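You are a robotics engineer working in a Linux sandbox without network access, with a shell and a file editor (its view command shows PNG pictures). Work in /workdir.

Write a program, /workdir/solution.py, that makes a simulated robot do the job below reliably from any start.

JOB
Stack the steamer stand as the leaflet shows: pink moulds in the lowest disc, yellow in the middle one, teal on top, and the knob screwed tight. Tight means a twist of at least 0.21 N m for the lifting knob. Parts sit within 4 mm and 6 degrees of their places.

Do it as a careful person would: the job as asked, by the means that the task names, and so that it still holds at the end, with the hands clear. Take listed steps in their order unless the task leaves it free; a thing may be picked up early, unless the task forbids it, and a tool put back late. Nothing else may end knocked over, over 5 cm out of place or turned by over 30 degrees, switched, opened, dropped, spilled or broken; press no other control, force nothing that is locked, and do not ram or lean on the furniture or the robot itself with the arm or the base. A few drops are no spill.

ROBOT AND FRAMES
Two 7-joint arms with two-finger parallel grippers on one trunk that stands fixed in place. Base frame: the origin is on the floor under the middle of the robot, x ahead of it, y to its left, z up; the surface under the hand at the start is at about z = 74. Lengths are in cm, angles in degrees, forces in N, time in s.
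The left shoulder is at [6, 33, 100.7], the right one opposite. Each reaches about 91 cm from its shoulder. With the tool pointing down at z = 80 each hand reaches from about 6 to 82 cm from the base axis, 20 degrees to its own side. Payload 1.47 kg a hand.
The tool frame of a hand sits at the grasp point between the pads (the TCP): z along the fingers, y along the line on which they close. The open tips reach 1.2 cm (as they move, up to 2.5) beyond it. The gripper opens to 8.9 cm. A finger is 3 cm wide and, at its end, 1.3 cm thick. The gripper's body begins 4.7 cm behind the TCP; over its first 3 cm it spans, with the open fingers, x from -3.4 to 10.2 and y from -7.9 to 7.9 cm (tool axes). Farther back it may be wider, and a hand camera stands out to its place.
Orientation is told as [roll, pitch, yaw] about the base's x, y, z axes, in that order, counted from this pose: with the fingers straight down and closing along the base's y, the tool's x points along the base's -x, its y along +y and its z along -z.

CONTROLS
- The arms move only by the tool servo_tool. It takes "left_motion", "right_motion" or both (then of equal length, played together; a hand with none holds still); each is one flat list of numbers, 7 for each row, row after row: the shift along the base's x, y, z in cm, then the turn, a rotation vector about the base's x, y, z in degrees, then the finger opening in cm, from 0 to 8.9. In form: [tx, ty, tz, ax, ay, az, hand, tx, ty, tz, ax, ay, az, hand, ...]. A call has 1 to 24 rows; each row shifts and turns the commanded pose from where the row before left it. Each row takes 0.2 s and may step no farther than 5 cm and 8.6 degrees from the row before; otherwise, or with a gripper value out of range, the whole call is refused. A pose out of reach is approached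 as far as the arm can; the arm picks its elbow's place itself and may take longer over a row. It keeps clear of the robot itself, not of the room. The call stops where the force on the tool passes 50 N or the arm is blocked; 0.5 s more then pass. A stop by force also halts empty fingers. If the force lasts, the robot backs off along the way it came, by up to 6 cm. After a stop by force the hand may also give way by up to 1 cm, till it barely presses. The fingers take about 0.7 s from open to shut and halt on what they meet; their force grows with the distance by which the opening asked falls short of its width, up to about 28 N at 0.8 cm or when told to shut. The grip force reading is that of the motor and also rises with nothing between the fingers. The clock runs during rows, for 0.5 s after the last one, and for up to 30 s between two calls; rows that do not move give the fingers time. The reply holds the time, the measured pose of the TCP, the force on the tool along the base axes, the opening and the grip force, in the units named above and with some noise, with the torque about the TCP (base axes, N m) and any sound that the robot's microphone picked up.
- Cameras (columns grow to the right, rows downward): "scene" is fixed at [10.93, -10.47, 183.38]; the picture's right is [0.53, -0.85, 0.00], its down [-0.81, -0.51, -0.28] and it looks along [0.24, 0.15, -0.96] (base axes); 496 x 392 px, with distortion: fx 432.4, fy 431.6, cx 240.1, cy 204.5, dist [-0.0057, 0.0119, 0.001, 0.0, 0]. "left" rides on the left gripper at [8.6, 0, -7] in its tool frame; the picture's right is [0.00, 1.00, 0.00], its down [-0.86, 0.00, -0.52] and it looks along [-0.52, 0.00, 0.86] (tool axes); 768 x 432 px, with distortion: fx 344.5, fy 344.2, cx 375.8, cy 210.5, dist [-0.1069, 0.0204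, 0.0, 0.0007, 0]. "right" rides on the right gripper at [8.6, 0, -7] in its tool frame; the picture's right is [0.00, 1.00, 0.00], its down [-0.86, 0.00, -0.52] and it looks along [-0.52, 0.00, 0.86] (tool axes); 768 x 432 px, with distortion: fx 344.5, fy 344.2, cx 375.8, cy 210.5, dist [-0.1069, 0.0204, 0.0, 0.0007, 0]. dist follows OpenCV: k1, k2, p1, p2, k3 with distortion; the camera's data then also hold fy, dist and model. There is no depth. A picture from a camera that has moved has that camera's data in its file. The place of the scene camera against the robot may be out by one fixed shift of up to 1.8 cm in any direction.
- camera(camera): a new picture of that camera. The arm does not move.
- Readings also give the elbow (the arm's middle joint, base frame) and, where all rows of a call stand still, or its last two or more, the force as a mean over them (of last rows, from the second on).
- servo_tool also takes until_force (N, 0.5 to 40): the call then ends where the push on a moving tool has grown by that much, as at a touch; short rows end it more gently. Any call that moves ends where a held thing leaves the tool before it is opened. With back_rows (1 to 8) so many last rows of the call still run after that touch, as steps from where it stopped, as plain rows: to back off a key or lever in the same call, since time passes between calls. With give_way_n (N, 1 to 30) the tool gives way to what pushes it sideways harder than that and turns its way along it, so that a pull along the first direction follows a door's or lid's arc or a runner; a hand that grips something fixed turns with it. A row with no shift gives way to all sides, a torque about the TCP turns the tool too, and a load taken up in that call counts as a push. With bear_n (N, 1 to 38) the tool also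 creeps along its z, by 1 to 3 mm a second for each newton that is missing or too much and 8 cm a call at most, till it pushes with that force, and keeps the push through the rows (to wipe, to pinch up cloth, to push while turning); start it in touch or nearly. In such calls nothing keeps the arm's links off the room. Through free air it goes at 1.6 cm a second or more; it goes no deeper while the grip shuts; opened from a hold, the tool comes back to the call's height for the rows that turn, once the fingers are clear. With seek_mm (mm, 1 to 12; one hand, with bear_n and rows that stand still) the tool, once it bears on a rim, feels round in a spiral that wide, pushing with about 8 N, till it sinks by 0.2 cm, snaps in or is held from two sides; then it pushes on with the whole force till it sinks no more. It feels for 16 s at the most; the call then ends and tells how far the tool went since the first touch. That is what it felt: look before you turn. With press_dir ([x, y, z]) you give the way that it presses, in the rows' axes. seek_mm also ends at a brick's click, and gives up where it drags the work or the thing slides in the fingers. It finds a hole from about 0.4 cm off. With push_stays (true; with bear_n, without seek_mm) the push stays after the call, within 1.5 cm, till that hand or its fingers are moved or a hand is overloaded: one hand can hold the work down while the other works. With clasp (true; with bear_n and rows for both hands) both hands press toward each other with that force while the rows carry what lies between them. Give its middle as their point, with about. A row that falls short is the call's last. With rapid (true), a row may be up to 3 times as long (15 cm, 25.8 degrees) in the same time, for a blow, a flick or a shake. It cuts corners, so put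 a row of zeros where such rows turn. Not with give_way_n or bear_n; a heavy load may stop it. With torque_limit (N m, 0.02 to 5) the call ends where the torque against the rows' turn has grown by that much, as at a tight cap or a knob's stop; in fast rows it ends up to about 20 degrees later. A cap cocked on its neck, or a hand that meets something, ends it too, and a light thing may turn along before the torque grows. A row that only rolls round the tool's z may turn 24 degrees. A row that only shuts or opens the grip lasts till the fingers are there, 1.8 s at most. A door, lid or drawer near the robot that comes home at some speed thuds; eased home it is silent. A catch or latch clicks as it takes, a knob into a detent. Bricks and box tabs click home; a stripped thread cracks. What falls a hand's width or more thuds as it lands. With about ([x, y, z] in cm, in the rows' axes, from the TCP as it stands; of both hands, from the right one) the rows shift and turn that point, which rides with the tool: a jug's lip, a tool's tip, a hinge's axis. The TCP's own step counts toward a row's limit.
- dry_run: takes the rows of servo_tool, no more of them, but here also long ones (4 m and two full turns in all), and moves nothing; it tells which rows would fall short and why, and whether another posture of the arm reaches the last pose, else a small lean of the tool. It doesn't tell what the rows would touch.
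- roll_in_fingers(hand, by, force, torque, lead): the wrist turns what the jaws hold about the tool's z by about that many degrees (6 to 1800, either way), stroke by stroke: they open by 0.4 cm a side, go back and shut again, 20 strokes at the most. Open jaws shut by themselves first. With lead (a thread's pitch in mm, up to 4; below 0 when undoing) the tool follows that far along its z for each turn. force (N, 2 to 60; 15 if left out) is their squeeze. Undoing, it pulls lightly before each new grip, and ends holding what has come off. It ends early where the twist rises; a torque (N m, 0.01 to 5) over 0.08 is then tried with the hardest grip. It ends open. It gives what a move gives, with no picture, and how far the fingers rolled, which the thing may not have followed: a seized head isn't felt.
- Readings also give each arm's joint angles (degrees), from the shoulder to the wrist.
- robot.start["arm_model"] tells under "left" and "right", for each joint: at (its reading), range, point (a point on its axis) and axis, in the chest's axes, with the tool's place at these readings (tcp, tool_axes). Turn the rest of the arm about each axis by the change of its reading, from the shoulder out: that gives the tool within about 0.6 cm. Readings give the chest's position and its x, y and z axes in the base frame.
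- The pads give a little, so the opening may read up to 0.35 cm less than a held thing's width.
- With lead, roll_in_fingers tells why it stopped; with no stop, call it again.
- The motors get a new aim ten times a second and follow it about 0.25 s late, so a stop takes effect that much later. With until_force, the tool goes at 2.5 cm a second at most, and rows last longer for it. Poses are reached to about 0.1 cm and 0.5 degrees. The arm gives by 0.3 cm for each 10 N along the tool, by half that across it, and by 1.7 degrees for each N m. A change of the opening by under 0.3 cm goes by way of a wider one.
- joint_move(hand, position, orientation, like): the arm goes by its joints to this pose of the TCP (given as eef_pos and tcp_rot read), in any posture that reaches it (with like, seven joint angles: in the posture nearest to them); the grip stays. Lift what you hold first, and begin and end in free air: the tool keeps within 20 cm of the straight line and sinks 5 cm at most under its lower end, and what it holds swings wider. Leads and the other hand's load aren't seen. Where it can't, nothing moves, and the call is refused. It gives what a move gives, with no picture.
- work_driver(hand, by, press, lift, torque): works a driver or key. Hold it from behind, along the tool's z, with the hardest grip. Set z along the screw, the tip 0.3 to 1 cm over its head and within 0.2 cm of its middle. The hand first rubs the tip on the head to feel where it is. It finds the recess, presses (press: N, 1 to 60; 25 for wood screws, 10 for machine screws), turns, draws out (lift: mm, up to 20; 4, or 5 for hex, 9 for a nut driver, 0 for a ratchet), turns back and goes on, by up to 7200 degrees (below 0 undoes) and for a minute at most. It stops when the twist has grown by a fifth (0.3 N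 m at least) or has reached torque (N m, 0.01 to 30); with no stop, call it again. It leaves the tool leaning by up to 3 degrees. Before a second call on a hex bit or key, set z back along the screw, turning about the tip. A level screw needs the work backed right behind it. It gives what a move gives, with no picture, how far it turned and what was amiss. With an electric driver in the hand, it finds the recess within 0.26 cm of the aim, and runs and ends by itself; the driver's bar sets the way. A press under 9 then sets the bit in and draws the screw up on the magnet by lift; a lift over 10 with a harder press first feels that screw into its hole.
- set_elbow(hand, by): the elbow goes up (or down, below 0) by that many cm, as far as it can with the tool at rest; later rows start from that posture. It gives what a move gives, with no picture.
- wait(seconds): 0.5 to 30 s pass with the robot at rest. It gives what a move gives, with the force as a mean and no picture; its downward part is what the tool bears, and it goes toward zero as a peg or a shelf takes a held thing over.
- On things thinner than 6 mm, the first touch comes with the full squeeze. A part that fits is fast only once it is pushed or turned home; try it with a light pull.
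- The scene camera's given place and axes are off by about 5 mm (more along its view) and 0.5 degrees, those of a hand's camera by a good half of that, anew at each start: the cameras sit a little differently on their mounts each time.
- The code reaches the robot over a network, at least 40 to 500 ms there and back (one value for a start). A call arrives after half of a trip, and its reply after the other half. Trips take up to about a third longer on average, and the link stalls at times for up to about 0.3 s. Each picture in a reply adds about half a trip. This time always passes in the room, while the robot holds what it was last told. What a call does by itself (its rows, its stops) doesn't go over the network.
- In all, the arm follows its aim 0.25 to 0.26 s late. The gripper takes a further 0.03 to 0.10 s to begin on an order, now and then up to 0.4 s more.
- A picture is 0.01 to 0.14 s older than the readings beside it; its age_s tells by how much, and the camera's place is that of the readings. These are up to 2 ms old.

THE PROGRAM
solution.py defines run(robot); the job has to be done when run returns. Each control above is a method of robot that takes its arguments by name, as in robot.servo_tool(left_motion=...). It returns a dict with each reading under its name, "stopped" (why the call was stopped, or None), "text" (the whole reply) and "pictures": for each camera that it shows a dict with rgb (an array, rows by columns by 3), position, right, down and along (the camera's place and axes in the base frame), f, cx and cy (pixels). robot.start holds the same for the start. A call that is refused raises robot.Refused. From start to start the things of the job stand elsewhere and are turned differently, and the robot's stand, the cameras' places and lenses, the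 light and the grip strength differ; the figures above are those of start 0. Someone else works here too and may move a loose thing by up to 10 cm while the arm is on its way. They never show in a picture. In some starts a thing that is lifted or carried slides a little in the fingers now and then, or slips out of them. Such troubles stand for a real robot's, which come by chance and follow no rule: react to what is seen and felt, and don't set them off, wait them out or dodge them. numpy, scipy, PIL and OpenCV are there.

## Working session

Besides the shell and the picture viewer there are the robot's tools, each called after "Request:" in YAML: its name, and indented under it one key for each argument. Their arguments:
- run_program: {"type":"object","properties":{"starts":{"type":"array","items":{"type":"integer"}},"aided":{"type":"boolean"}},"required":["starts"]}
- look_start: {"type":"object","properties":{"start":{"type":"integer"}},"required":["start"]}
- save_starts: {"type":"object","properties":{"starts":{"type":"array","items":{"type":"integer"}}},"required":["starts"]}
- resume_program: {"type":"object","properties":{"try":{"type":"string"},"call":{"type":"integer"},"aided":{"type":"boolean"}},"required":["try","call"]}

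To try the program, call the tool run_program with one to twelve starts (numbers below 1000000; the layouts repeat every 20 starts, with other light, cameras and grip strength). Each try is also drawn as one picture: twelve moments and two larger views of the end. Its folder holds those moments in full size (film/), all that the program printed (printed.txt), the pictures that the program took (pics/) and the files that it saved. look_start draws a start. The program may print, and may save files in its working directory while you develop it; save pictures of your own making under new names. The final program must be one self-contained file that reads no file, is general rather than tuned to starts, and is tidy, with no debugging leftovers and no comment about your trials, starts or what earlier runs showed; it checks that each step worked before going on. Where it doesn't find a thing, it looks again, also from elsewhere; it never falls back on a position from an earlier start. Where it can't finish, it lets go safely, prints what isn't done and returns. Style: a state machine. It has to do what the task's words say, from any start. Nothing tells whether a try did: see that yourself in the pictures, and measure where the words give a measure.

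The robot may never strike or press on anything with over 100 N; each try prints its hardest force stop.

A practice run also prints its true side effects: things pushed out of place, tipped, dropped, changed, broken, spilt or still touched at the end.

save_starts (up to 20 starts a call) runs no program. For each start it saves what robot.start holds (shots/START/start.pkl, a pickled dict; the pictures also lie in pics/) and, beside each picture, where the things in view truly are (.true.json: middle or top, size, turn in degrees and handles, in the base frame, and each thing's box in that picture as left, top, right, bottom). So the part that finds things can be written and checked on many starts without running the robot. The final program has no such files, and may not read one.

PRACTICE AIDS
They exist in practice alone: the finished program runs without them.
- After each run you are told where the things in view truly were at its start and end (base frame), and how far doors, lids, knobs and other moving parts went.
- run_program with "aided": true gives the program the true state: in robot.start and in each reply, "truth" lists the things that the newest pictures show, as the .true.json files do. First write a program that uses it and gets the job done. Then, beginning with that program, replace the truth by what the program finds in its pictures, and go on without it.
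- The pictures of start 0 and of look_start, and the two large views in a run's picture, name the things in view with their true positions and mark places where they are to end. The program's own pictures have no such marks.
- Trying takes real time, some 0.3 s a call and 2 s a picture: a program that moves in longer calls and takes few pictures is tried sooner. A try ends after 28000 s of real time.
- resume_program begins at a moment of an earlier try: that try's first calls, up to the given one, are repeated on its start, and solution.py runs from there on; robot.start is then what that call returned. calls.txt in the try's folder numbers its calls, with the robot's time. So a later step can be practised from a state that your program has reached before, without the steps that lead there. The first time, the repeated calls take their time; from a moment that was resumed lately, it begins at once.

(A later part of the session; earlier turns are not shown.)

```bash
cd /workdir; cat dev/head.py dev/geom.py dev/vision.py
```

```text
"""Stack the steamer stand: moulds, sleeves and discs tier by tier, then screw on the knob.

Lengths are in cm, angles in degrees, forces in N. A pose is a 4 x 4 matrix; a part's frame has
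its origin in the middle of its foot and its z along its axis.
"""
import contextlib
import copy
import itertools
import math
from collections import namedtuple
from dataclasses import dataclass, replace
from enum import Enum, auto

import cv2
import numpy as np
from scipy.optimize import least_squares, linear_sum_assignment
from scipy.spatial.transform import Rotation

# ---------------------------------------------------------------- poses

UP = np.array([0.0, 0.0, 1.0])


def turn(vector):
    return Rotation.from_rotvec(vector, degrees=True).as_matrix()


def pose_at(position, rotation=np.eye(3)):
    pose = np.eye(4)
    pose[:3, :3], pose[:3, 3] = rotation, position
    return pose


def spun(angle):
    """A pose that only turns about z."""
    return pose_at((0.0, 0.0, 0.0), turn(angle * UP))


def carry(pose, points):
    return np.asarray(points, float) @ pose[:3, :3].T + pose[:3, 3]


def nudged(pose, step):
    """The pose shifted by step[:3] and turned about its own origin by step[3:]."""
    return pose_at(pose[:3, 3] + step[:3], turn(step[3:]) @ pose[:3, :3])


def heading(angle):
    return np.array([math.cos(math.radians(angle)), math.sin(math.radians(angle)), 0.0])


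def bearing(vector):
    return math.degrees(math.atan2(vector[1], vector[0]))


def wrap(angle, period=360.0):
    return (angle + period / 2) % period - period / 2


def tilt_of(pose):
    return math.degrees(math.acos(np.clip(pose[2, 2], -1, 1)))


def apart(a, b):
    """Distance on the table between two points."""
    return math.hypot(a[0] - b[0], a[1] - b[1])


# ---------------------------------------------------------------- the parts and the gripper

TABLE_Z = 74.0
TRAY_FLOOR, TRAY_RIM = 0.4, 1.2
PLATE_R, PLATE_H = 8.25, 0.3
HOLE_RING, HOLE_R = 5.1, 2.13
HUB_R, HUB_H = 1.65, 1.6
SLEEVE_H = 3.0
MOULD_R, MOULD_H, MOULD_FOOT = 2.65, 3.2, 1.2
KNOB_R, KNOB_H = 1.55, 3.15
LEG_H = 2.0
TIER_H = HUB_H + SLEEVE_H
ROD_R, ROD_H, THREAD_H, BORE_R = 0.35, 11.9, 1.3, 0.43
PLATE_Z = TABLE_Z + LEG_H
ROD_TOP = PLATE_Z + ROD_H
LEAFLET_WIDTH, LEAFLET_DEPTH, LEAFLET_H = 42.0, 14.7, 26.3
TABLE_BEFORE_LEAFLET, TABLE_BESIDE_LEAFLET = 40.0, 60.0

# Which half of a circle shows as an edge when it is seen from above; from below it is the other half.
FAR, NEAR, ROUND = -1, 1, 0
Arc = namedtuple("Arc", "r z side x y", defaults=(0.0, 0.0))
Drum = namedtuple("Drum", "r z0 z1 x y", defaults=(0.0, 0.0))
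Shape = namedtuple("Shape", "arcs walls solids")

MOULD = Shape([Arc(2.63, 3.2, FAR), Arc(2.5, 2.52, FAR), Arc(2.56, 3.11, NEAR), Arc(2.55, 1.24, NEAR)],
              [], [Drum(2.55, 1.25, 2.5), Drum(1.9, 0.0, 1.25)])
SLEEVE = Shape([Arc(1.64, 3.0, ROUND), Arc(1.63, 0.08, NEAR), Arc(BORE_R, 2.91, FAR)],
               [Drum(1.65, 0.2, 2.8)], [Drum(1.65, 0.0, 2.85)])
KNOB = Shape([Arc(1.49, 2.85, FAR), Arc(1.53, 1.7, NEAR), Arc(0.97, 0.0, NEAR)],
             [Drum(1.53, 1.8, 2.7), Drum(0.95, 0.2, 1.6)], [Drum(1.52, 1.7, 2.8)])
BARE_HOLE = Shape([Arc(HOLE_R, MOULD_FOOT, ROUND)], [], [])

FALLEN_MOULD = Shape([Arc(2.62, 3.19, ROUND), Arc(2.52, 1.21, ROUND), Arc(1.7, 0.02, ROUND)],
                     [Drum(2.57, 1.4, 3.0)], [Drum(2.57, 1.2, 3.2), Drum(1.8, 0.0, 1.2)])
FALLEN_SLEEVE = Shape([Arc(1.63, 2.97, FAR), Arc(1.63, 0.03, NEAR)],
                      [Drum(1.65, 0.2, 2.8), Drum(1.65, 0.35, 2.8)], [Drum(1.65, 0.0, 3.0)])
FALLEN_KNOB = Shape([Arc(1.49, 2.85, FAR), Arc(1.53, 1.7, NEAR), Arc(0.97, 0.0, NEAR)],
                    KNOB.walls, [Drum(1.52, 1.7, 2.8), Drum(1.0, 0.0, 3.15)])


def hole_place(hole):
    """Where a mould's foot is when it sits in one of the four holes, in the plate's frame."""
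    return HOLE_RING * heading(90 * hole) + (PLATE_H - MOULD_FOOT) * UP


def shifted(shape, by):
    x, y, z = by
    drums = [[Drum(d.r, d.z0 + z, d.z1 + z, x, y) for d in group] for group in (shape.walls, shape.solids)]
    return Shape([Arc(a.r, a.z + z, a.side, x, y) for a in shape.arcs], *drums)


def plate_shape(filled=(), sleeve=False, rod=0.0):
    """A plate with moulds in the filled holes, perhaps a sleeve on its hub, and a rod up to the given height."""
    arcs = [Arc(PLATE_R, PLATE_H, FAR), Arc(PLATE_R, 0.0, NEAR), Arc(HUB_R, PLATE_H, NEAR)]
    shape = Shape(arcs, [], [Drum(PLATE_R, 0.0, PLATE_H), Drum(HUB_R, PLATE_H, HUB_H)])
    extras = [shifted(MOULD, hole_place(hole)) for hole in filled]
    for hole in range(4):
        arcs += [Arc(0.25, PLATE_H, ROUND, *(r * heading(90 * hole + 45))[:2]) for r in (3.6, 5.4, 7.2)]
        if hole not in filled:
            arcs.append(Arc(HOLE_R, PLATE_H, ROUND, *hole_place(hole)[:2]))
    if sleeve:
        extras.append(shifted(SLEEVE._replace(arcs=SLEEVE.arcs[:1]), HUB_H * UP))
    else:
        arcs.append(Arc(HUB_R, HUB_H, ROUND))
    if rod:
        foot = TIER_H if sleeve else HUB_H
        extras.append(Shape([], [Drum(ROD_R, foot + 0.3, rod - THREAD_H)], [Drum(ROD_R + 0.15, foot - 0.1, rod)]))
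    else:
        arcs.append(Arc(BORE_R, HUB_H, ROUND))
    return Shape(*(sum(groups, []) for groups in zip(shape, *extras)))


DISC = plate_shape()
COLOURS = ("pink", "yellow", "teal")

# The shape upright and fallen, the size, and the tilts at which the part may come to rest after a fall.
Kind = namedtuple("Kind", "shape fallen radius height rests")
KINDS = {"sleeve": Kind(SLEEVE, FALLEN_SLEEVE, HUB_R, SLEEVE_H, (90,)),
         "knob": Kind(KNOB, FALLEN_KNOB, KNOB_R, KNOB_H, (72, 90, 165)),
         "disc": Kind(DISC, DISC, PLATE_R, HUB_H, ()),
         **{colour: Kind(MOULD, FALLEN_MOULD, MOULD_R, MOULD_H, range(15, 181, 15)) for colour in COLOURS}}

WIDE_OPEN = 8.9


def tip_reach(opening):
    """How far the finger tips stand out beyond the TCP."""
    return float(np.interp(opening, [0.0, 3.3, 5.3, 6.5, 8.9], [2.45, 2.46, 2.21, 2.0, 1.21]))


def finger_boxes(opening):
    """The fingers and their knuckles as (low corner, high corner) in the tool frame."""
    tip, y = tip_reach(opening), opening / 2
    one = [((-1.55, y, tip - 6.0), (1.55, y + 1.0, tip)),
           ((-1.3, y, tip - 6.0), (1.3, y + 1.7, tip - 1.0)),
           ((-1.75, y + 0.3, tip - 9.0), (1.75, y + 2.7, tip - 4.1))]
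    other = [((lo[0], -hi[1], lo[2]), (hi[0], -lo[1], hi[2])) for lo, hi in one]
    return [(np.array(lo), np.array(hi)) for lo, hi in one + other]


# ---------------------------------------------------------------- pictures

def sample(image, pixels, mode=cv2.INTER_LINEAR):
    pixels = np.asarray(pixels, np.float32)
    flat = pixels.reshape(1, -1, 2) if pixels.ndim < 3 else pixels
    found = cv2.remap(image, flat[..., 0], flat[..., 1], mode, borderMode=cv2.BORDER_REPLICATE)
    return found.reshape(pixels.shape[:-1] + image.shape[2:])


def edge_tensor(rgb, blur):
    """Per pixel: squared colour gradient, and the two parts of its doubled-angle direction."""
    smooth = cv2.GaussianBlur(np.sqrt(rgb.astype(np.float32) + 6), (0, 0), blur)
    gx, gy = cv2.Scharr(smooth, -1, 1, 0) / 32, cv2.Scharr(smooth, -1, 0, 1) / 32
    xx, yy, xy = (gx * gx).sum(-1), (gy * gy).sum(-1), (gx * gy).sum(-1)
    return np.dstack([xx + yy, xx - yy, 2 * xy])


def across(tensor, normals):
    """The share of sampled edge tensors that runs across the given normals."""
    nx, ny = normals[..., 0], normals[..., 1]
    return tensor[..., 1] * (nx * nx - ny * ny) + tensor[..., 2] * 2 * nx * ny


def behind_drum(eye, points, drum):
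    """Which of the points a drum hides from the eye; all are given in the drum's frame."""
    rays, points = eye - points, points - (drum.x, drum.y, 0.0)
    rise = np.where(np.abs(rays[:, 2]) < 1e-9, 1e-9, rays[:, 2])
    t0, t1 = (drum.z0 + 0.03 - points[:, 2]) / rise, (drum.z1 - 0.03 - points[:, 2]) / rise
    low, high = np.maximum(np.minimum(t0, t1), 0), np.minimum(np.maximum(t0, t1), 1)
    nearest = -(points[:, :2] * rays[:, :2]).sum(1) / ((rays[:, :2] ** 2).sum(1) + 1e-9)
    t = np.clip(nearest, low, np.maximum(high, low))
    return (high > low) & (np.linalg.norm(points[:, :2] + t[:, None] * rays[:, :2], axis=1) < drum.r - 0.08)


def told_pose(picture):
    u, _, v = np.linalg.svd(np.array([picture[axis] for axis in ("right", "down", "along")], float))
    return pose_at(picture["position"], (u @ v).T)


class View:
    """A hand camera's picture, with the place of the camera and of the fingers."""

    def __init__(self, picture, tool, opening, mount):
        self.rgb = np.asarray(picture["rgb"])
        self.tool, self.opening = tool, opening
        self.told = told_pose(picture)
        self.focal = np.array([picture["f"], picture.get("fy", picture["f"])])
        self.middle = np.array([picture["cx"], picture["cy"]])
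        self.dist = np.array(picture.get("dist", np.zeros(5)), float)
        self.tensor = edge_tensor(self.rgb, 0.7)
        self.faint = 5 * float(np.median(self.tensor[..., 0])) + 4e-4
        self.field = cv2.GaussianBlur(self.tensor / (self.tensor[..., :1] + 2 * self.faint), (0, 0), 1.5)
        self.level = float(np.percentile(self.rgb.max(-1), 70))
        self.remount(mount)
        self.beyond_fingers = np.zeros(self.rgb.shape[:2], np.uint8)
        self.beyond_fingers[4:-4, 4:-4] = 1
        for box in finger_boxes(opening):
            corners = self.project(carry(tool, list(itertools.product(*zip(*box)))))
            cv2.fillConvexPoly(self.beyond_fingers, cv2.convexHull(corners.astype(np.int32)), 0)

    def remount(self, mount):
        """Correct the told camera pose by a shift and a turn in its own frame."""
        self.camera = self.told @ nudged(np.eye(4), mount)
        self.eye = self.camera[:3, 3]

    def local(self, points):
        return (np.asarray(points, float) - self.eye) @ self.camera[:3, :3]

    def project(self, points):
        q = self.local(points)
        depth = np.maximum(q[..., 2], 0.1)
        x, y = np.clip(q[..., 0] / depth, -4, 4), np.clip(q[..., 1] / depth, -4, 4)
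        k1, k2, p1, p2, k3 = self.dist
        r = x * x + y * y
        gain = 1 + r * (k1 + r * (k2 + r * k3))
        bent = [x * gain + 2 * p1 * x * y + p2 * (r + 2 * x * x), y * gain + p1 * (r + 2 * y * y) + 2 * p2 * x * y]
        return np.stack(bent, -1) * self.focal + self.middle

    def shows_room(self, pixels):
        """Which pixels lie in the picture and off the fingers."""
        return sample(self.beyond_fingers, pixels, cv2.INTER_NEAREST) > 0

    def sees(self, points, blockers=()):
        """Which points lie in the picture and are hidden neither by a finger nor by a (pose, drums) blocker."""
        pixels, size = self.project(points), np.array(self.rgb.shape[1::-1])
        seen = (self.local(points)[:, 2] > 1) & ((pixels > 3) & (pixels < size - 4)).all(1)
        to_tool = np.linalg.inv(self.tool)
        eye = carry(to_tool, self.eye)
        step = 1 / (carry(to_tool, points) - eye + 1e-9)
        for low, high in finger_boxes(self.opening):
            t0, t1 = (low - eye) * step, (high - eye) * step
            enter, leave = np.minimum(t0, t1).max(1), np.maximum(t0, t1).min(1)
            seen &= ~((enter < leave) & (enter > 0) & (enter < 0.98))
        for pose, drums in blockers:
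            back = np.linalg.inv(pose)
            for drum in drums:
                seen &= ~behind_drum(carry(back, self.eye), carry(back, points), drum)
        return seen

    def colours(self, points, blockers=()):
        """The colours at those of the points that are in sight."""
        points = points[self.sees(points, blockers)]
        return sample(self.rgb, self.project(points)).astype(float) if len(points) else np.zeros((0, 3))


def ring(r, z, count=24):
    angles = np.linspace(0, 2 * np.pi, count, endpoint=False)
    return np.c_[r * np.cos(angles), r * np.sin(angles), np.full(count, z)]


# ---------------------------------------------------------------- fitting a shape to a picture

Outline = namedtuple("Outline", "points pixels normals share")
Fit = namedtuple("Fit", "pose quality share count")
NO_FIT = Fit(np.eye(4), 0.0, 0.0, 0)
FLAT = np.array([3.0, 3.0, 0.3, 0.01, 0.01, 10.0])
SEATED = np.array([3.0, 3.0, 0.02, 0.01, 0.01, 10.0])
SLID = np.array([1.0, 0.1, 0.4, 0.01, 0.01, 10.0])
SWUNG = np.array([1.0, 0.1, 0.5, 0.3, 10.0, 10.0])
RESTING = np.array([3.0, 3.0, 0.4, 10.0, 10.0, 10.0])
LOOSE = np.array([3.0, 3.0, 3.0, 10.0, 10.0, 10.0])


def quality_of(fit):
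    return fit.quality


def evidence_of(fit):
    return fit.quality * fit.count


def outline(view, shape, pose, blockers=()):
    """The shape's visible edge points (in its frame), their pixels and normals, and the share in sight."""
    eye = carry(np.linalg.inv(pose), view.eye)
    points, tangents = [], []
    for arc in shape.arcs:
        spokes = ring(1.0, 0.0, int(8 + 16 * arc.r))
        rim = spokes * arc.r + (arc.x, arc.y, arc.z)
        facing = ((eye - rim) * spokes).sum(1) / np.linalg.norm(eye - rim, axis=1)
        side = arc.side if eye[2] > arc.z else -arc.side
        keep = facing * side >= 0.05 * (side == NEAR)
        points.append(rim[keep])
        tangents.append(np.cross(UP, spokes[keep]))
    for wall in shape.walls:
        if math.hypot(*eye[:2]) > 1.5 * wall.r:
            spread = math.degrees(math.acos(wall.r / math.hypot(*eye[:2])))
            heights = np.arange(wall.z0, wall.z1, 0.3)[:, None]
            for side in (-1, 1):
                points.append(wall.r * heading(bearing(eye) + side * spread) + heights * UP)
                tangents.append(np.ones_like(heights) * UP)
    points, tangents = np.vstack(points), np.vstack(tangents)
    free = np.ones(len(points), bool)
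    for drum in shape.solids:
        free &= ~behind_drum(eye, points, drum)
    keep = free & view.sees(carry(pose, points), blockers)
    pixels = view.project(carry(pose, points[keep]))
    along = view.project(carry(pose, points[keep] + 0.01 * tangents[keep])) - pixels
    normals = along[:, ::-1] * (1, -1) / (np.linalg.norm(along, axis=1, keepdims=True) + 1e-9)
    return Outline(points[keep], pixels, normals, keep.sum() / max(free.sum(), 1))


def nearest_edges(view, line, reach):
    """For each outline point: the offset of the best edge along its normal, and that edge's weight."""
    offsets = np.arange(-2 * reach - 1, 2 * reach + 1.01, 0.5)
    probes = line.pixels[:, None] + offsets[None, :, None] * line.normals[:, None]
    power = np.maximum(across(sample(view.tensor, probes, cv2.INTER_CUBIC), line.normals[:, None]), 0)
    slope = np.sqrt(power)
    before, here, after = slope[:, :-2], slope[:, 1:-1], slope[:, 2:]
    peaks = (here >= before) & (here > after)
    strength = here / (here + 2 * math.sqrt(view.faint))
    best = (peaks * strength * np.exp(-0.5 * (offsets[1:-1] / reach) ** 2)).argmax(1)
    pick = np.arange(len(best)), best
    fraction = 0.25 * (before - after)[pick] / np.minimum((before - 2 * here + after)[pick], -1e-9)
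    return offsets[1:-1][best] + np.clip(fraction, -0.25, 0.25), (peaks * strength)[pick]


def refine(view, shape, pose, spread=FLAT, blockers=(), axes=np.eye(3)):
    """Pull the shape onto the picture's edges; spread tells how far it may be out along and about the axes."""
    total, basis = np.zeros(6), np.kron(np.eye(2), axes)
    for reach in (3.0, 2.0, 1.5, 1.0, 1.0):
        line = outline(view, shape, pose, blockers)
        if len(line.points) < 20:
            return Fit(pose, 0.0, line.share, 0)
        offsets, weights = nearest_edges(view, line, reach)
        slopes = np.stack([((view.project(carry(nudged(pose, 0.01 * unit), line.points)) - line.pixels)
                            * line.normals).sum(1) / 0.01 for unit in basis.T], 1)
        step, trust = np.zeros(6), np.diag(2.0 / spread ** 2)
        for _ in range(6):
            firm = weights / (1 + ((offsets - slopes @ step) / (0.5 * reach)) ** 2)
            step = np.linalg.solve(slopes.T @ (slopes * firm[:, None]) + trust, slopes.T @ (firm * offsets) - trust @ total)
        pose, total = nudged(pose, basis @ step), total + step
    agree = np.exp(-0.5 * ((offsets - slopes @ step) / 0.8) ** 2)
    return Fit(pose, float(np.mean(agree * np.minimum(weights / 0.5, 1))), line.share, len(agree))


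def best_pose(view, shape, poses, blockers=()):
    """Out of many poses that lie close together, the one whose outline matches the picture best."""
    line = outline(view, shape, poses[len(poses) // 2], blockers)
    if len(line.points) < 20:
        return NO_FIT
    poses = np.array(poses)
    points = np.einsum("pij,nj->pni", poses[:, :3, :3], line.points) + poses[:, None, :3, 3]
    matches = across(sample(view.field, view.project(points)), line.normals).mean(1)
    return Fit(poses[matches.argmax()], float(matches.max()), line.share, len(line.points))
```

```bash
cd /workdir; cat dev/find.py dev/motion.py
```

```text
# ---------------------------------------------------------------- finding things

CELL = 0.25
SMALL_TURNS = range(-8, 9, 2)


def circle_votes(view, grid, radius, z):
    """For each place of a grid on the table: how well the picture shows a level circle round it at this height."""
    soft = cv2.GaussianBlur(view.rgb, (0, 0), max(0.3 * CELL * view.focal[0] / (view.eye[2] - z), 0.3))
    pixels = view.project(np.dstack([*grid, np.full_like(grid[0], z)]))
    tensor = edge_tensor(sample(soft, pixels), 0.8)
    field = tensor / (tensor[..., :1] + 2 * view.faint) * view.shows_room(pixels)[..., None]
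    cells = np.arange(-math.ceil(radius / CELL) - 3, math.ceil(radius / CELL) + 4)
    u, v = np.meshgrid(cells, cells)
    band = np.exp(-0.5 * (np.hypot(u, v) - radius / CELL) ** 2)
    return sum(cv2.filter2D(field[..., channel], -1, band * wave(2 * np.arctan2(v, u)) / band.sum(),
                            borderType=cv2.BORDER_CONSTANT) for channel, wave in ((1, np.cos), (2, np.sin)))


def grid_under(view, z):
    """Places at this height all over the picture."""
    height, axis = view.eye[2] - z, view.camera[:3, 2]
    centre = view.eye + axis * height / max(-axis[2], 0.6)
    steps = np.arange(-1.3 * height, 1.3 * height, CELL)
    return np.meshgrid(centre[0] + steps, centre[1] + steps)


def summits(votes, least, count):
    """The indices of the highest peaks of a map."""
    rows, columns = np.nonzero((votes == cv2.dilate(votes, np.ones((7, 7)))) & (votes > least))
    return [(rows[k], columns[k]) for k in np.argsort(-votes[rows, columns])[:count]]


def likely_poses(view, circles, z, count, yaws=(0,)):
    """The likeliest poses for an upright thing that has these circles and its foot at this height."""
    x, y = grid_under(view, z + circles[0].z)
    maps = {(r, up): circle_votes(view, (x, y), r, z + up) for r, up in {circle[:2] for circle in circles}}
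    by_yaw = []
    for yaw in yaws:
        shifts = np.rint(carry(spun(yaw), [(c.x, c.y, 0.0) for c in circles]) / CELL).astype(int)
        by_yaw.append(np.mean([np.roll(maps[c[:2]], -shift[1::-1], (0, 1)) for c, shift in zip(circles, shifts)], 0))
    votes, turns = np.max(by_yaw, 0), np.take(yaws, np.argmax(by_yaw, 0))
    return [pose_at((x[at], y[at], z), turn(turns[at] * UP)) for at in summits(votes, 0.1, count)]


def best_fit(view, shape, poses, spread=FLAT, blockers=(), axes=np.eye(3)):
    """The fit that starts from the best of the given poses."""
    start = best_pose(view, shape, poses, blockers)
    return start if start is NO_FIT else refine(view, shape, start.pose, spread, blockers, axes)


def around(pose, reach, yaws=(0,), rises=(0,)):
    steps = np.linspace(-reach, reach, 2 * round(reach / 0.2) + 1)
    shifts = np.zeros((len(rises) * len(steps) ** 2, 4, 4))
    shifts[:, 2::-1, 3] = list(itertools.product(rises, steps, steps))
    return np.vstack([pose @ spun(yaw) + shifts for yaw in yaws])


def fit_near(view, shape, pose, spread=FLAT, blockers=(), reach=0.6, yaws=(0,), rises=(0,)):
    """The fit of a shape that lies within reach of the pose."""
    return best_fit(view, shape, around(pose, reach, yaws, rises), spread, blockers)


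def likely_plates(view, shape, z, count, period=90):
    circles = [arc for arc in shape.arcs if arc.r > 1.5 and arc.side != NEAR]
    return likely_poses(view, circles, z, count, range(0, period, 4))


def find_bare_stand(view):
    """The fit of a plate with a rod on it, if the picture shows one."""
    shape, rod = plate_shape(rod=ROD_H), Shape([], [Drum(ROD_R, HUB_H + 0.3, ROD_H - THREAD_H)], [])
    for pose in likely_plates(view, shape, PLATE_Z, 4):
        fit = fit_near(view, shape, pose, yaws=SMALL_TURNS, rises=(-0.5, 0.0, 0.5))
        if fit.quality > 0.6 and fit.share > 0.3 and refine(view, rod, fit.pose, FLAT / 10).quality > 0.45:
            return fit
    return None


def colour_masks(colours):
    """Which of the colours could be those of a mould's wall."""
    logs = np.log(colours + 4.0)
    red, blue = logs[..., 0] - logs[..., 1], logs[..., 2] - logs[..., 1]
    return {"pink": (red > 0.4) & (blue > -0.15), "yellow": (red > -0.15) & (blue + 1.5 * red < -0.35),
            "teal": (red < -0.25) & (blue > -0.4)}


def mould_colour(view, pose, blockers):
    """Tell a mould by the colour of its wall; None if it has none of the three."""
    points = np.vstack([ring(r, z, 36) for r, z in ((2.6, 3.15), (2.56, 2.85), (2.6, 2.2))])
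    colours = view.colours(carry(pose, points), blockers)
    if len(colours) < 20:
        return None
    shares = {colour: mask.mean() for colour, mask in colour_masks(colours).items()}
    colour = max(shares, key=shares.get)
    return colour if shares[colour] > 0.15 else None


def brightness(view, pose, r, z, blockers):
    """How bright a ring on a part is, against the picture as a whole."""
    colours = view.colours(carry(pose, ring(r, z)), blockers)
    return float(np.median(colours) / view.level) if len(colours) > 5 else math.nan


def kind_of(view, shape, fit, blockers=()):
    """The kind of part that a fitted shape shows, if the fit is good and the colours agree."""
    if fit.quality < (0.42 if shape is MOULD else 0.6) or fit.share < 0.4:
        return None
    if shape is MOULD:
        return mould_colour(view, fit.pose, blockers)
    top = brightness(view, fit.pose, 1.0, 3.0, blockers)
    if shape is SLEEVE:
        return "sleeve" if top > 0.5 and brightness(view, fit.pose, 0.2, 2.9, blockers) < 0.8 * top else None
    if shape is KNOB:
        return "knob" if brightness(view, fit.pose, 1.3, 2.5, blockers) < 0.45 else None
    return "disc"


@dataclass(eq=False)
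class Part:
    kind: str
    pose: np.ndarray
    quality: float = 1.0
    fallen: bool = False

    @property
    def place(self):
        return self.pose[:3, 3]

    @property
    def middle(self):
        return carry(self.pose, KINDS[self.kind].height / 2 * UP)

    @property
    def radius(self):
        return KINDS[self.kind].radius

    @property
    def shape(self):
        return KINDS[self.kind].fallen if self.fallen else KINDS[self.kind].shape

    @property
    def blocker(self):
        return self.pose, self.shape.solids

    @property
    def tilt(self):
        """How far it is from standing; a sleeve stands on either end."""
        return abs(wrap(tilt_of(self.pose), 180)) if self.kind == "sleeve" else tilt_of(self.pose)

    def moved(self, by):
        return replace(self, pose=by @ self.pose)

    def hull(self):
        drums = KINDS[self.kind].fallen.solids
        return carry(self.pose, np.vstack([ring(drum.r, z, 16) for drum in drums for z in (drum.z0, drum.z1)]))

    def points(self):
        """Points on its top, for keeping the hand clear."""
        if self.fallen:
            return self.hull()
        height = KINDS[self.kind].height
        rim = ring(self.radius, PLATE_H if self.kind == "disc" else height, int(6 * self.radius))
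        return carry(self.pose, np.vstack([rim, ring(1.4, height, 8)]))

    def overlaps(self, other):
        """Whether the two cannot both be there. A mould may stand anywhere on a disc, other parts beside its hub."""
        kinds = {self.kind, other.kind}
        if "disc" in kinds and len(kinds) > 1:
            return apart(self.middle, other.middle) < 2 * HUB_R - 0.5
        return apart(self.middle, other.middle) < self.radius + other.radius - 1.4


def part_near(view, shape, pose, blockers):
    """The part of this shape that the picture shows near the pose, if any. It may lean, as on the rim of a tray."""
    yaws = SMALL_TURNS if shape is DISC else (0,)
    fit = fit_near(view, shape, pose, FLAT, blockers, 0.8, yaws)
    if 0.3 < fit.quality < 0.7:
        leaning = refine(view, shape, refine(view, shape, fit.pose, LOOSE, blockers).pose, LOOSE, blockers)
        fit = leaning if leaning.quality > max(fit.quality + 0.15, 0.68) else fit
    kind = kind_of(view, shape, fit, blockers)
    return Part(kind, fit.pose, fit.quality) if kind and abs(fit.pose[2, 3] - pose[2, 3]) < 1.1 else None


def blob_votes(view, grid, kind, z):
    """For each place of a grid: how much a patch of the part's size and colour stands out there at this height."""
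    pixels = view.project(np.dstack([*grid, np.full_like(grid[0], z)]))
    colours, shown = sample(view.rgb, pixels).astype(np.float32), view.shows_room(pixels).astype(np.float32)
    shade = np.float32(shown * (colour_masks(colours)[kind] if kind in COLOURS else -np.log(colours[..., 0] + 10)))
    inner, outer = (cv2.GaussianBlur(shade, (0, 0), size) / (cv2.GaussianBlur(shown, (0, 0), size) + 1e-6)
                    for size in np.array([0.6, 1.2]) * KINDS[kind].radius / CELL)
    return (inner - outer) * shown


def likely_middles(view, kind, z):
    """The likeliest places at this height for the middle of a part that lies anyhow."""
    x, y = grid = grid_under(view, z)
    votes = circle_votes(view, grid, HUB_R + 0.1, z) if kind == "sleeve" else blob_votes(view, grid, kind, z)
    return [np.array([x[at], y[at], z]) for at in summits(votes, 0.08, 100)]


def resting_pose(kind, middle, floor, tilt, way):
    """The pose of a part that lies tilted on a floor of this height, with its middle over the given place."""
    pose = pose_at(middle, turn(tilt * heading(way))) @ pose_at(-KINDS[kind].height / 2 * UP)
    return pose_at((floor - Part(kind, pose).hull()[:, 2].min()) * UP) @ pose


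def has_its_colour(view, part, blockers):
    inside = np.vstack([ring(0.6 * part.radius, z, 12) for z in (1.6, 2.2, 2.8)])
    if part.kind in COLOURS:
        colours = view.colours(part.hull() * 0.9 + part.middle * 0.1, blockers)
        return len(colours) > 20 and colour_masks(colours)[part.kind].mean() > 0.4
    colours = view.colours(carry(part.pose, inside), blockers)
    if len(colours) < 12 or any(mask.mean() > 0.3 for mask in colour_masks(colours).values()):
        return False
    light = np.median(colours) / view.level
    return light > 0.5 if part.kind == "sleeve" else light < 0.45


def fallen_near(view, kind, middle, floor, blockers):
    """The part of this kind that the picture shows near the place, however it lies, if there is one."""
    shape = KINDS[kind].fallen
    poses = [resting_pose(kind, middle, floor, tilt, way)
             for tilt in (0, *KINDS[kind].rests) for way in range(0, 360 if 0 < tilt < 180 else 1, 15)]
    starts = sorted((best_pose(view, shape, around(pose, 1.0), blockers) for pose in poses), key=evidence_of)
    fit = max((refine(view, shape, start.pose, RESTING, blockers) for start in starts[-16:]), key=evidence_of)
    part = Part(kind, fit.pose, fit.quality, tilt_of(fit.pose) > 30)
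    if fit.quality < (0.5 if kind in COLOURS else 0.73) or fit.share < 0.6 or not has_its_colour(view, part, blockers):
        return None
    if part.fallen or kind in COLOURS:
        return part
    fit = refine(view, part.shape, fit.pose, RESTING, blockers)
    return Part(kind, fit.pose, fit.quality) if kind_of(view, part.shape, fit, blockers) else None


def fallen_again(view, part, blockers):
    """A fallen part as the picture shows it now, if it still lies as it did."""
    fit = fit_near(view, part.shape, part.pose, RESTING, blockers, 0.8)
    return replace(part, pose=fit.pose, quality=fit.quality) if fit.quality > 0.72 and fit.share > 0.5 else None


def find_fallen(view, kind, floor, blockers, unexplained, known):
    """Parts of one kind that lie anyhow on a floor at places still unexplained; the known ones are tried first."""
    if kind == "disc":
        poses = [pose for rise in (1.5, 3.2) for pose in likely_plates(view, DISC, floor + rise, 2)]
        found = [part_near(view, DISC, pose, blockers) for pose in poses if unexplained(pose[:3, 3])]
    else:
        z = floor + KINDS[kind].radius
        known = [part for part in known if abs(part.middle[2] - z) < 1.4 and unexplained(part.middle)]
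        middles = itertools.chain((part.middle for part in known), filter(unexplained, likely_middles(view, kind, z)))
        found = [fallen_near(view, kind, middle, floor, blockers) for middle in itertools.islice(middles, 4)]
        found += [fallen_again(view, part, blockers) for part in known]
    return filter(None, found)


def find_parts(view, leaflet, blockers=(), known=()):
    """The loose parts in a picture: those that stand upright, and the known ones if they are still there."""
    z = TABLE_Z + TRAY_FLOOR / 2
    guesses = [(part.shape, part.pose) for part in known] + [(DISC, pose) for pose in likely_plates(view, DISC, z, 3)]
    for shape, circles, count in ((MOULD, MOULD.arcs[:2], 14), (SLEEVE, SLEEVE.arcs[::2], 5),
                                  (KNOB, [Arc(KNOB_R, 2.3, ROUND)], 6)):
        guesses += [(shape, pose) for pose in likely_poses(view, circles, z, count)]
    found = [part_near(view, shape, pose, blockers) for shape, pose in guesses
             if not leaflet_hides(leaflet, view.eye, pose[:3, 3] + 2 * UP)]
    parts = []
    for part in sorted(filter(None, found), key=lambda part: (part.kind != "disc", -part.quality)):
        if not any(part.overlaps(other) for other in parts):
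            parts.append(part)
    return parts


def flat_places(views, corners):
    """Places between the corners round which the pictures show no strong edge, such as a tray's rim."""
    x, y = np.meshgrid(*(np.arange(low - 4, high + 4, CELL) for low, high in zip(corners.min(0), corners.max(0))))
    points = np.dstack([x, y, np.full_like(x, TABLE_Z + TRAY_FLOOR / 2)])
    edges = weights = 1e-9
    for view in views:
        pixels = view.project(points)
        weight = view.shows_room(pixels) / ((points - view.eye) ** 2).sum(-1)
        edges, weights = edges + weight * sample(view.field[..., 0], pixels), weights + weight
    rough = cv2.dilate(edges / weights, cv2.getStructuringElement(cv2.MORPH_ELLIPSE, (23, 23)))
    border = cv2.convexHull(corners.astype(np.float32))
    return [place for place in points[::6, ::6][rough[::6, ::6] < 0.5]
            if cv2.pointPolygonTest(border, tuple(place[:2]), False) > 0]


def leaflet_point(across_it, up_it):
    """A point of the leaflet in its own frame, from cm to the left of its middle and cm up from its foot."""
    slant = math.hypot(LEAFLET_DEPTH, LEAFLET_H)
    return up_it * LEAFLET_DEPTH / slant, across_it, up_it * LEAFLET_H / slant


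def leaflet_points(leaflet):
    """Points on the leaflet and on the prop behind it, for keeping the hand clear."""
    face = [leaflet_point(y, up) for y in np.linspace(-0.5, 0.5, 22) * LEAFLET_WIDTH for up in np.linspace(0, 30, 16)]
    flank = [(x + back, y, z) for x, y, z in face if abs(y) > 20.9 for back in (2, 4, 7, 10)]
    return carry(leaflet, face + flank)


def on_table(leaflet, place):
    x, y, _ = carry(np.linalg.inv(leaflet), place)
    return x > -TABLE_BEFORE_LEAFLET and abs(y) < TABLE_BESIDE_LEAFLET


def leaflet_hides(leaflet, eye, point):
    eye, point = carry(np.linalg.inv(leaflet), [eye, point])
    front = np.array([-LEAFLET_H, 0.0, LEAFLET_DEPTH])
< truncated lines 307-350 >
...NG, axes=axes)
    if swung.quality < 0.6:
        swung = max([swung] + [search(angle, SWUNG) for angle in range(-40, 41, 5)], key=quality_of)
    if part.kind == "disc":
        return refine(view, shape, swung.pose, LOOSE)
    return swung if swung.quality > slid.quality + 0.18 else slid


def fit_mount(sightings, shape):
    """The camera's true seat on the hand from (view, fit) sightings of one plate, and the misfit in pixels."""
    first = sightings[0][1].pose
    edges = []
    for view, fit in sightings:
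        quarters = 90 * round((bearing(first[:3, 0]) - bearing(fit.pose[:3, 0])) / 90)
        line = outline(view, shape, fit.pose @ spun(quarters))
        offsets, weights = nearest_edges(view, line, 1.0)
        edges.append((view, line, line.pixels + offsets[:, None] * line.normals, weights))

    def misfits(unknown):
        pose = pose_at((*unknown[6:8], PLATE_Z), turn(unknown[8] * UP))
        for view, _ in sightings:
            view.remount(unknown[:6])
        return np.concatenate([weights * ((view.project(carry(pose, line.points)) - found) * line.normals).sum(1)
                               for view, line, found, weights in edges] + [unknown[:6] / (0.3, 0.3, 0.3, 0.5, 0.5, 0.5)])

    start = np.r_[np.zeros(6), first[:2, 3], bearing(first[:3, 0])]
    solved = least_squares(misfits, start, loss="soft_l1", f_scale=0.4, x_scale=0.1)
    return solved.x[:6], float(np.percentile(np.abs(solved.fun), 75))
# ---------------------------------------------------------------- the arms
#
# An aim is x, y, z, roll, pitch, yaw of a tool. Its yaw runs on beyond a full turn, so that it
# also tells which way round the wrist has to go.

TOOL_DOWN = np.diag([-1.0, 1.0, -1.0])
RAISE = np.array([0.0, 0.0, 1.0, 0.0, 0.0, 0.0])
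ROW_SHIFT, ROW_TURN, MOVING_ROWS = 4.5, 8.3, 23
UPPER_ARM, FOREARM, FOREARM_KINK = 29.8, 35.1, 12.7
WRIST_BACK, WRIST_ASIDE, WRIST_R = 24.7, 7.6, 7.0
MAX_STRETCH, MAX_WINDING, MAX_SHOULDER = 64.3, 165.0, 135.0
UPRIGHT_WRIST = (46.0, 24.0)
PALM, HANDS_APART = 4.7, 26.0
TRAVEL_Z = ROD_TOP + 6.0


def tool_pose(aim):
    return pose_at(aim[:3], Rotation.from_euler("xyz", aim[3:], degrees=True).as_matrix() @ TOOL_DOWN)


def aim_of(pose):
    return np.r_[pose[:3, 3], Rotation.from_matrix(pose[:3, :3] @ TOOL_DOWN).as_euler("xyz", degrees=True)]


def holding_aim(grip, place, yaw):
    """The aim with this yaw that stands a part, whose pose in the tool is grip, upright on the place."""
    x, y, z = TOOL_DOWN @ grip[:3, 2]
    aim = np.r_[0.0, 0.0, 0.0, math.degrees(math.atan2(y, z)), -math.degrees(math.asin(x)), yaw]
    aim[:3] = place - carry(tool_pose(aim), grip[:3, 3])
    return aim


def backed(aim, distance):
    return aim - distance * np.r_[tool_pose(aim)[:3, 2], 0, 0, 0]


def raised_to(aim, z):
    return aim + RAISE * max(z - aim[2], 0)


def body_boxes(opening):
    """The gripper's body, its camera and the wrist as (low corner, high corner) in the tool frame."""
    half, knuckle = max(opening / 2 + 3.45, 5.3), tip_reach(opening) - 4.1
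    return [((-3.4, -half, -7.7), (3.4, half, -PALM)), ((-5.2, -5.2, -30.0), (5.2, 5.2, -7.7)),
            ((3.4, -6.0, -7.7), (10.2, 6.0, -PALM)), ((3.4, -6.0, -13.0), (12.5, 6.0, -7.7)),
            ((-1.8, half - 2.0, -PALM), (1.8, half, knuckle)), ((-1.8, -half, -PALM), (1.8, 2.0 - half, knuckle))]


def clearance(aim, opening, obstacles, held=None):
    """The gap between the hand with what it holds and the nearest obstacle point or the table."""
    tool = tool_pose(aim)
    body = np.array(body_boxes(opening))
    middles, halves = body.mean(1), (body[:, 1] - body[:, 0]) / 2
    gap = (carry(tool, middles)[:, 2] - halves @ np.abs(tool[2, :3])).min() - TABLE_Z - TRAY_RIM
    points = carry(np.linalg.inv(tool), obstacles[np.abs(obstacles - aim[:3]).max(1) < 28])
    boxes = np.vstack([body, finger_boxes(opening)])
    beyond = np.abs(points[:, None] - boxes.mean(1)) - (boxes[:, 1] - boxes[:, 0]) / 2
    gaps = np.linalg.norm(np.maximum(beyond, 0), axis=2) + np.minimum(beyond.max(2), 0)
    gap = gaps.min(initial=gap)
    if held:
        x, y, z = carry(np.linalg.inv(held.pose), points).T
        gap = np.maximum(np.hypot(x, y) - held.radius, np.maximum(-z, z - KINDS[held.kind].height)).min(initial=gap)
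    return float(gap)


def eased(start, end, row_shift):
    """The aims after each row of a straight move that starts and ends gently."""
    change = end - start
    turned = np.linalg.norm(change[3:5]) + abs(change[5])
    need = max(np.linalg.norm(change[:3]) / row_shift, turned / ROW_TURN)
    for count in itertools.count(1):
        rows = np.arange(count) + 0.5
        speeds = np.minimum(np.minimum(rows, count - rows) / 2.5, 1.0)
        if speeds.sum() >= need:
            break
    if count > MOVING_ROWS:
        return eased(start, start + change / 2, row_shift) + eased(start + change / 2, end, row_shift)
    return [[start + change * share for share in np.cumsum(speeds) / speeds.sum()]]


class Arm:
    """One arm with its gripper and camera. Every move tells whether it ran to its end."""

    def __init__(self, robot, name, side):
        self.robot, self.name, self.side = robot, name, side
        self.reply = robot.start
        self.shoulder = np.add(robot.start["chest position"], robot.start["arm_model"][name]["point"][1])
        self.home = np.r_[self.shoulder[:2] + (28.0, 6.0 * side), TRAVEL_Z + 3]
        self.opening, self.held, self.mount = WIDE_OPEN, None, np.zeros(6)
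        self.failed_aims = []
        self.take_aim_from_readings()
        self.tool_in_camera = np.linalg.inv(told_pose(robot.start["pictures"][name])) @ tool_pose(self.aim)

    def read(self, what):
        return np.asarray(self.reply[f"{self.name}_{what}"], float)

    def winding(self, aim):
        """About the angle of the last joint at this aim."""
        return self.side * (aim[5] - bearing(aim[:3] - self.shoulder)) - 180.0

    def wound(self, aim, near=0.0):
        """The same pose with the whole turns that bring the last joint nearest to the given angle."""
        return np.r_[aim[:5], aim[5] + 360 * self.side * round((near - self.winding(aim)) / 360)]

    def aim_at(self, position, winding, pitch=0.0):
        return np.r_[position, 0.0, pitch, bearing(np.subtract(position, self.shoulder)) + self.side * (winding + 180.0)]

    def stretch(self, aim):
        """How far the wrist would be from the shoulder."""
        along = tool_pose(aim)[:3, 2]
        back = self.shoulder - aim[:3] + WRIST_BACK * along
        return math.hypot(back @ along, np.linalg.norm(np.cross(back, along)) - WRIST_ASIDE)

    def wrist(self, aim):
        """Where the wrist joint would be, and how far it would be bent; below 0 the wrist would flip."""
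        along = tool_pose(aim)[:3, 2]
        joint = behind = aim[:3] - WRIST_BACK * along
        for _ in range(3):
            length, left = np.linalg.norm(joint - self.shoulder), heading(bearing(joint - self.shoulder) + 90)
            dip = math.acos(np.clip((length ** 2 + FOREARM ** 2 - UPPER_ARM ** 2) / (2 * length * FOREARM), -1, 1))
            forearm = turn((math.degrees(dip) + FOREARM_KINK) * left) @ (joint - self.shoulder) / length
            aside = (forearm @ along) * along - forearm
            joint = behind + WRIST_ASIDE * aside / max(np.linalg.norm(aside), 1e-6)
        return joint, along @ np.cross(left, forearm) + 0.5 * abs(along @ left)

    def room(self, aim, opening, obstacles, held=None):
        """The gap round the hand; for a leaning one also round the wrist, which must stay bent as well."""
        gap = clearance(aim, opening, obstacles, held)
        if np.abs(aim[3:5]).max() < 25:
            return gap
        joint, bend = self.wrist(aim)
        return min(np.linalg.norm(obstacles - joint, axis=1).min(initial=99) - WRIST_R, 15 * bend, gap)

    def strain(self, aim):
        """A cost for coming near the arm's limits or a failed aim; infinite beyond them, or by the other hand's home."""
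        winding, stretch, other_home = abs(self.winding(aim)), self.stretch(aim), self.home * (1, -1, 1)
        if winding > MAX_WINDING or stretch > MAX_STRETCH:
            return math.inf
        if min(apart(aim, other_home), apart(backed(aim, WRIST_BACK), other_home)) < HANDS_APART:
            return math.inf
        failures = sum(apart(aim, failed) < 2.5 and np.abs(aim - failed)[3:].max() < 20 for failed in self.failed_aims)
        return max(winding - 100, 0) / 40 + max(winding - 135, 0) / 10 + max(stretch - 60, 0) + 2 * failures

    def measured(self):
        return self.wound(np.r_[self.read("eef_pos"), self.read("tcp_rot")], self.read("joint angles")[6])

    def take_aim_from_readings(self):
        self.aim = self.measured()

    def holds(self):
        return float(self.read("opening")) > self.opening + 0.2 and float(self.read("gripper_force")) > 2.5

    def play(self, aims, **options):
        rows, before = [], self.aim
        for aim in aims:
            turned = Rotation.from_matrix(tool_pose(aim)[:3, :3] @ tool_pose(before)[:3, :3].T)
            rows += [*(aim - before)[:3], *turned.as_rotvec(degrees=True), self.opening]
            before = aim
        self.reply = self.robot.servo_tool(**{f"{self.name}_motion": [float(v) for v in rows]}, **options)
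        if self.reply["stopped"] or "approached as far as" in self.reply["text"]:
            self.take_aim_from_readings()
            return False
        self.aim = before
        return True

    def move(self, *waypoints, row_shift=ROW_SHIFT):
        calls, start = [[]], self.aim
        for end in waypoints:
            for leg in eased(start, end, row_shift) if np.abs(end - start).max() > 0.01 else []:
                if len(calls[-1]) + len(leg) > MOVING_ROWS:
                    calls.append([])
                calls[-1] += leg
            start = end
        return all(self.play(aims + aims[-1:]) for aims in calls if aims)

    def feel(self, change, force, row_shift):
        """Move by the change, but stop at a touch."""
        count = min(max(math.ceil(np.linalg.norm(change[:3]) / row_shift), 1), MOVING_ROWS)
        aims = [self.aim + change * (row + 1) / count for row in range(count)]
        return self.play(aims + aims[-1:], until_force=force)

    def glide(self, goal, leg, force, row_shift, way=RAISE):
        """Come in to the goal from that way, but stop at a touch. Each leg takes up some of the hand's drift."""
        distance = (self.measured() - goal) @ way
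        for left in np.linspace(distance, 0.0, max(math.ceil(distance / leg), 1) + 1)[1:]:
            error = goal + left * way - self.measured()
            if not self.feel(0.4 * error + 0.6 * (error @ way) * way, force, row_shift):
                return False
        return True

    def bear(self, force, seek_mm=0):
        """Creep down till the hand pushes with this force; with seek_mm, feel round for a hole as well."""
        options = {"seek_mm": seek_mm} if seek_mm else {}
        self.play([self.aim] * 6, bear_n=force, press_dir=[0, 0, -1], **options)
        self.take_aim_from_readings()

    def set_fingers(self, opening):
        self.opening = opening
        self.play([self.aim])

    def roll(self, angle, torque, lead):
        """Screw what is between the fingers in; tells why that stopped early, if it did."""
        self.reply = self.robot.roll_in_fingers(hand=self.name, by=angle, force=15, torque=torque, lead=lead)
        self.take_aim_from_readings()
        return self.reply["stopped"]

    def raise_elbow(self, slack=18.0):
        """Bring an elbow that has swung aside by more than the slack back up."""
        aside = np.cross(UP, heading(bearing(self.aim[:3] - self.shoulder))) @ (self.read("elbow") - self.shoulder)
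        if abs(aside) > slack:
            self.reply = self.robot.set_elbow(hand=self.name, by=20)
            self.take_aim_from_readings()

    def cramped(self):
        """Whether the shoulder has wound itself up to near its end."""
        return abs(self.read("joint angles")[0]) > MAX_SHOULDER

    def unwind(self, goal, obstacles):
        """Turn the shoulder toward the goal, near the place where the upper arm is upright and the hand stays put."""
        way = bearing(goal[:3] - self.shoulder)
        upright = self.shoulder + UPRIGHT_WRIST[0] * heading(way) + UPRIGHT_WRIST[1] * UP
        aim = np.r_[upright + WRIST_BACK * tool_pose(goal)[:3, 2], goal[3:]]
        self.travel(aim, obstacles)
        for farther in (6, 0, 11, -5) if apart(self.aim, aim) < 6 and self.aim[2] > aim[2] - 3 else ():
            like = [-self.side * way, 2.0 * farther - 3, 0.0, 115.0 - 2 * farther, 0.0, 68.0, self.winding(aim)]
            with contextlib.suppress(self.robot.Refused):
                self.reply = self.robot.joint_move(hand=self.name, position=(aim[:3] + farther * heading(way)).tolist(),
                                                   orientation=wrap(aim[3:]).tolist(), like=like)
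                self.take_aim_from_readings()
                return

    def way_up(self, aim, level, pull, lean):
        """From an aim up to a level, first pulled back toward the shoulder, and there leaning no more than so much."""
        back = aim - pull * np.r_[heading(bearing(aim[:3] - self.shoulder)), 0, 0, 0]
        top = raised_to(back, level)
        return [raised_to(back, min(level, aim[2] + 3))] * (pull > 0) + [top, np.r_[top[:4], np.clip(top[4], -lean, lean), top[5]]]

    def routes(self, goal):
        """Ways to the goal, the plainest first."""
        if apart(self.aim, goal) < 4 and abs(goal[5] - self.aim[5]) < 20:
            yield [goal]
        leans = (90, 20) if max(abs(self.aim[4]), abs(goal[4])) > 25 else (90,)
        for level, first, last, lean in itertools.product((TRAVEL_Z, TRAVEL_Z + 5), (0, 18), (0, 18), leans):
            yield self.way_up(self.aim, level, first, lean) + self.way_up(goal, level, last, lean)[::-1] + [goal]

    def travel(self, goal, obstacles):
        """Go to the goal by the first route that is clear and within reach, or else by the clearest."""
        def room(aim):
            return min(self.room(aim, self.opening, obstacles, self.held), 5 * (MAX_STRETCH + 0.5 - self.stretch(aim)))

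        wanted, best = min(2.5, room(self.aim) - 0.2, room(goal) - 0.2), (-math.inf, None)
        for route in self.routes(goal):
            least = min(room(aim) for start, end in zip([self.aim] + route, route)
                        for leg in eased(start, end, 3.0) for aim in leg)
            best = max(best, (least, route), key=lambda entry: entry[0])
            if least >= wanted:
                break
        if best[0] < min(wanted, 0.3) or not self.move(*best[1]):
            return False
        self.raise_elbow()
        return True

    def look(self):
        picture = self.robot.camera(camera=self.name)["pictures"][self.name]
        return View(picture, told_pose(picture) @ self.tool_in_camera, float(self.read("opening")), self.mount)
```

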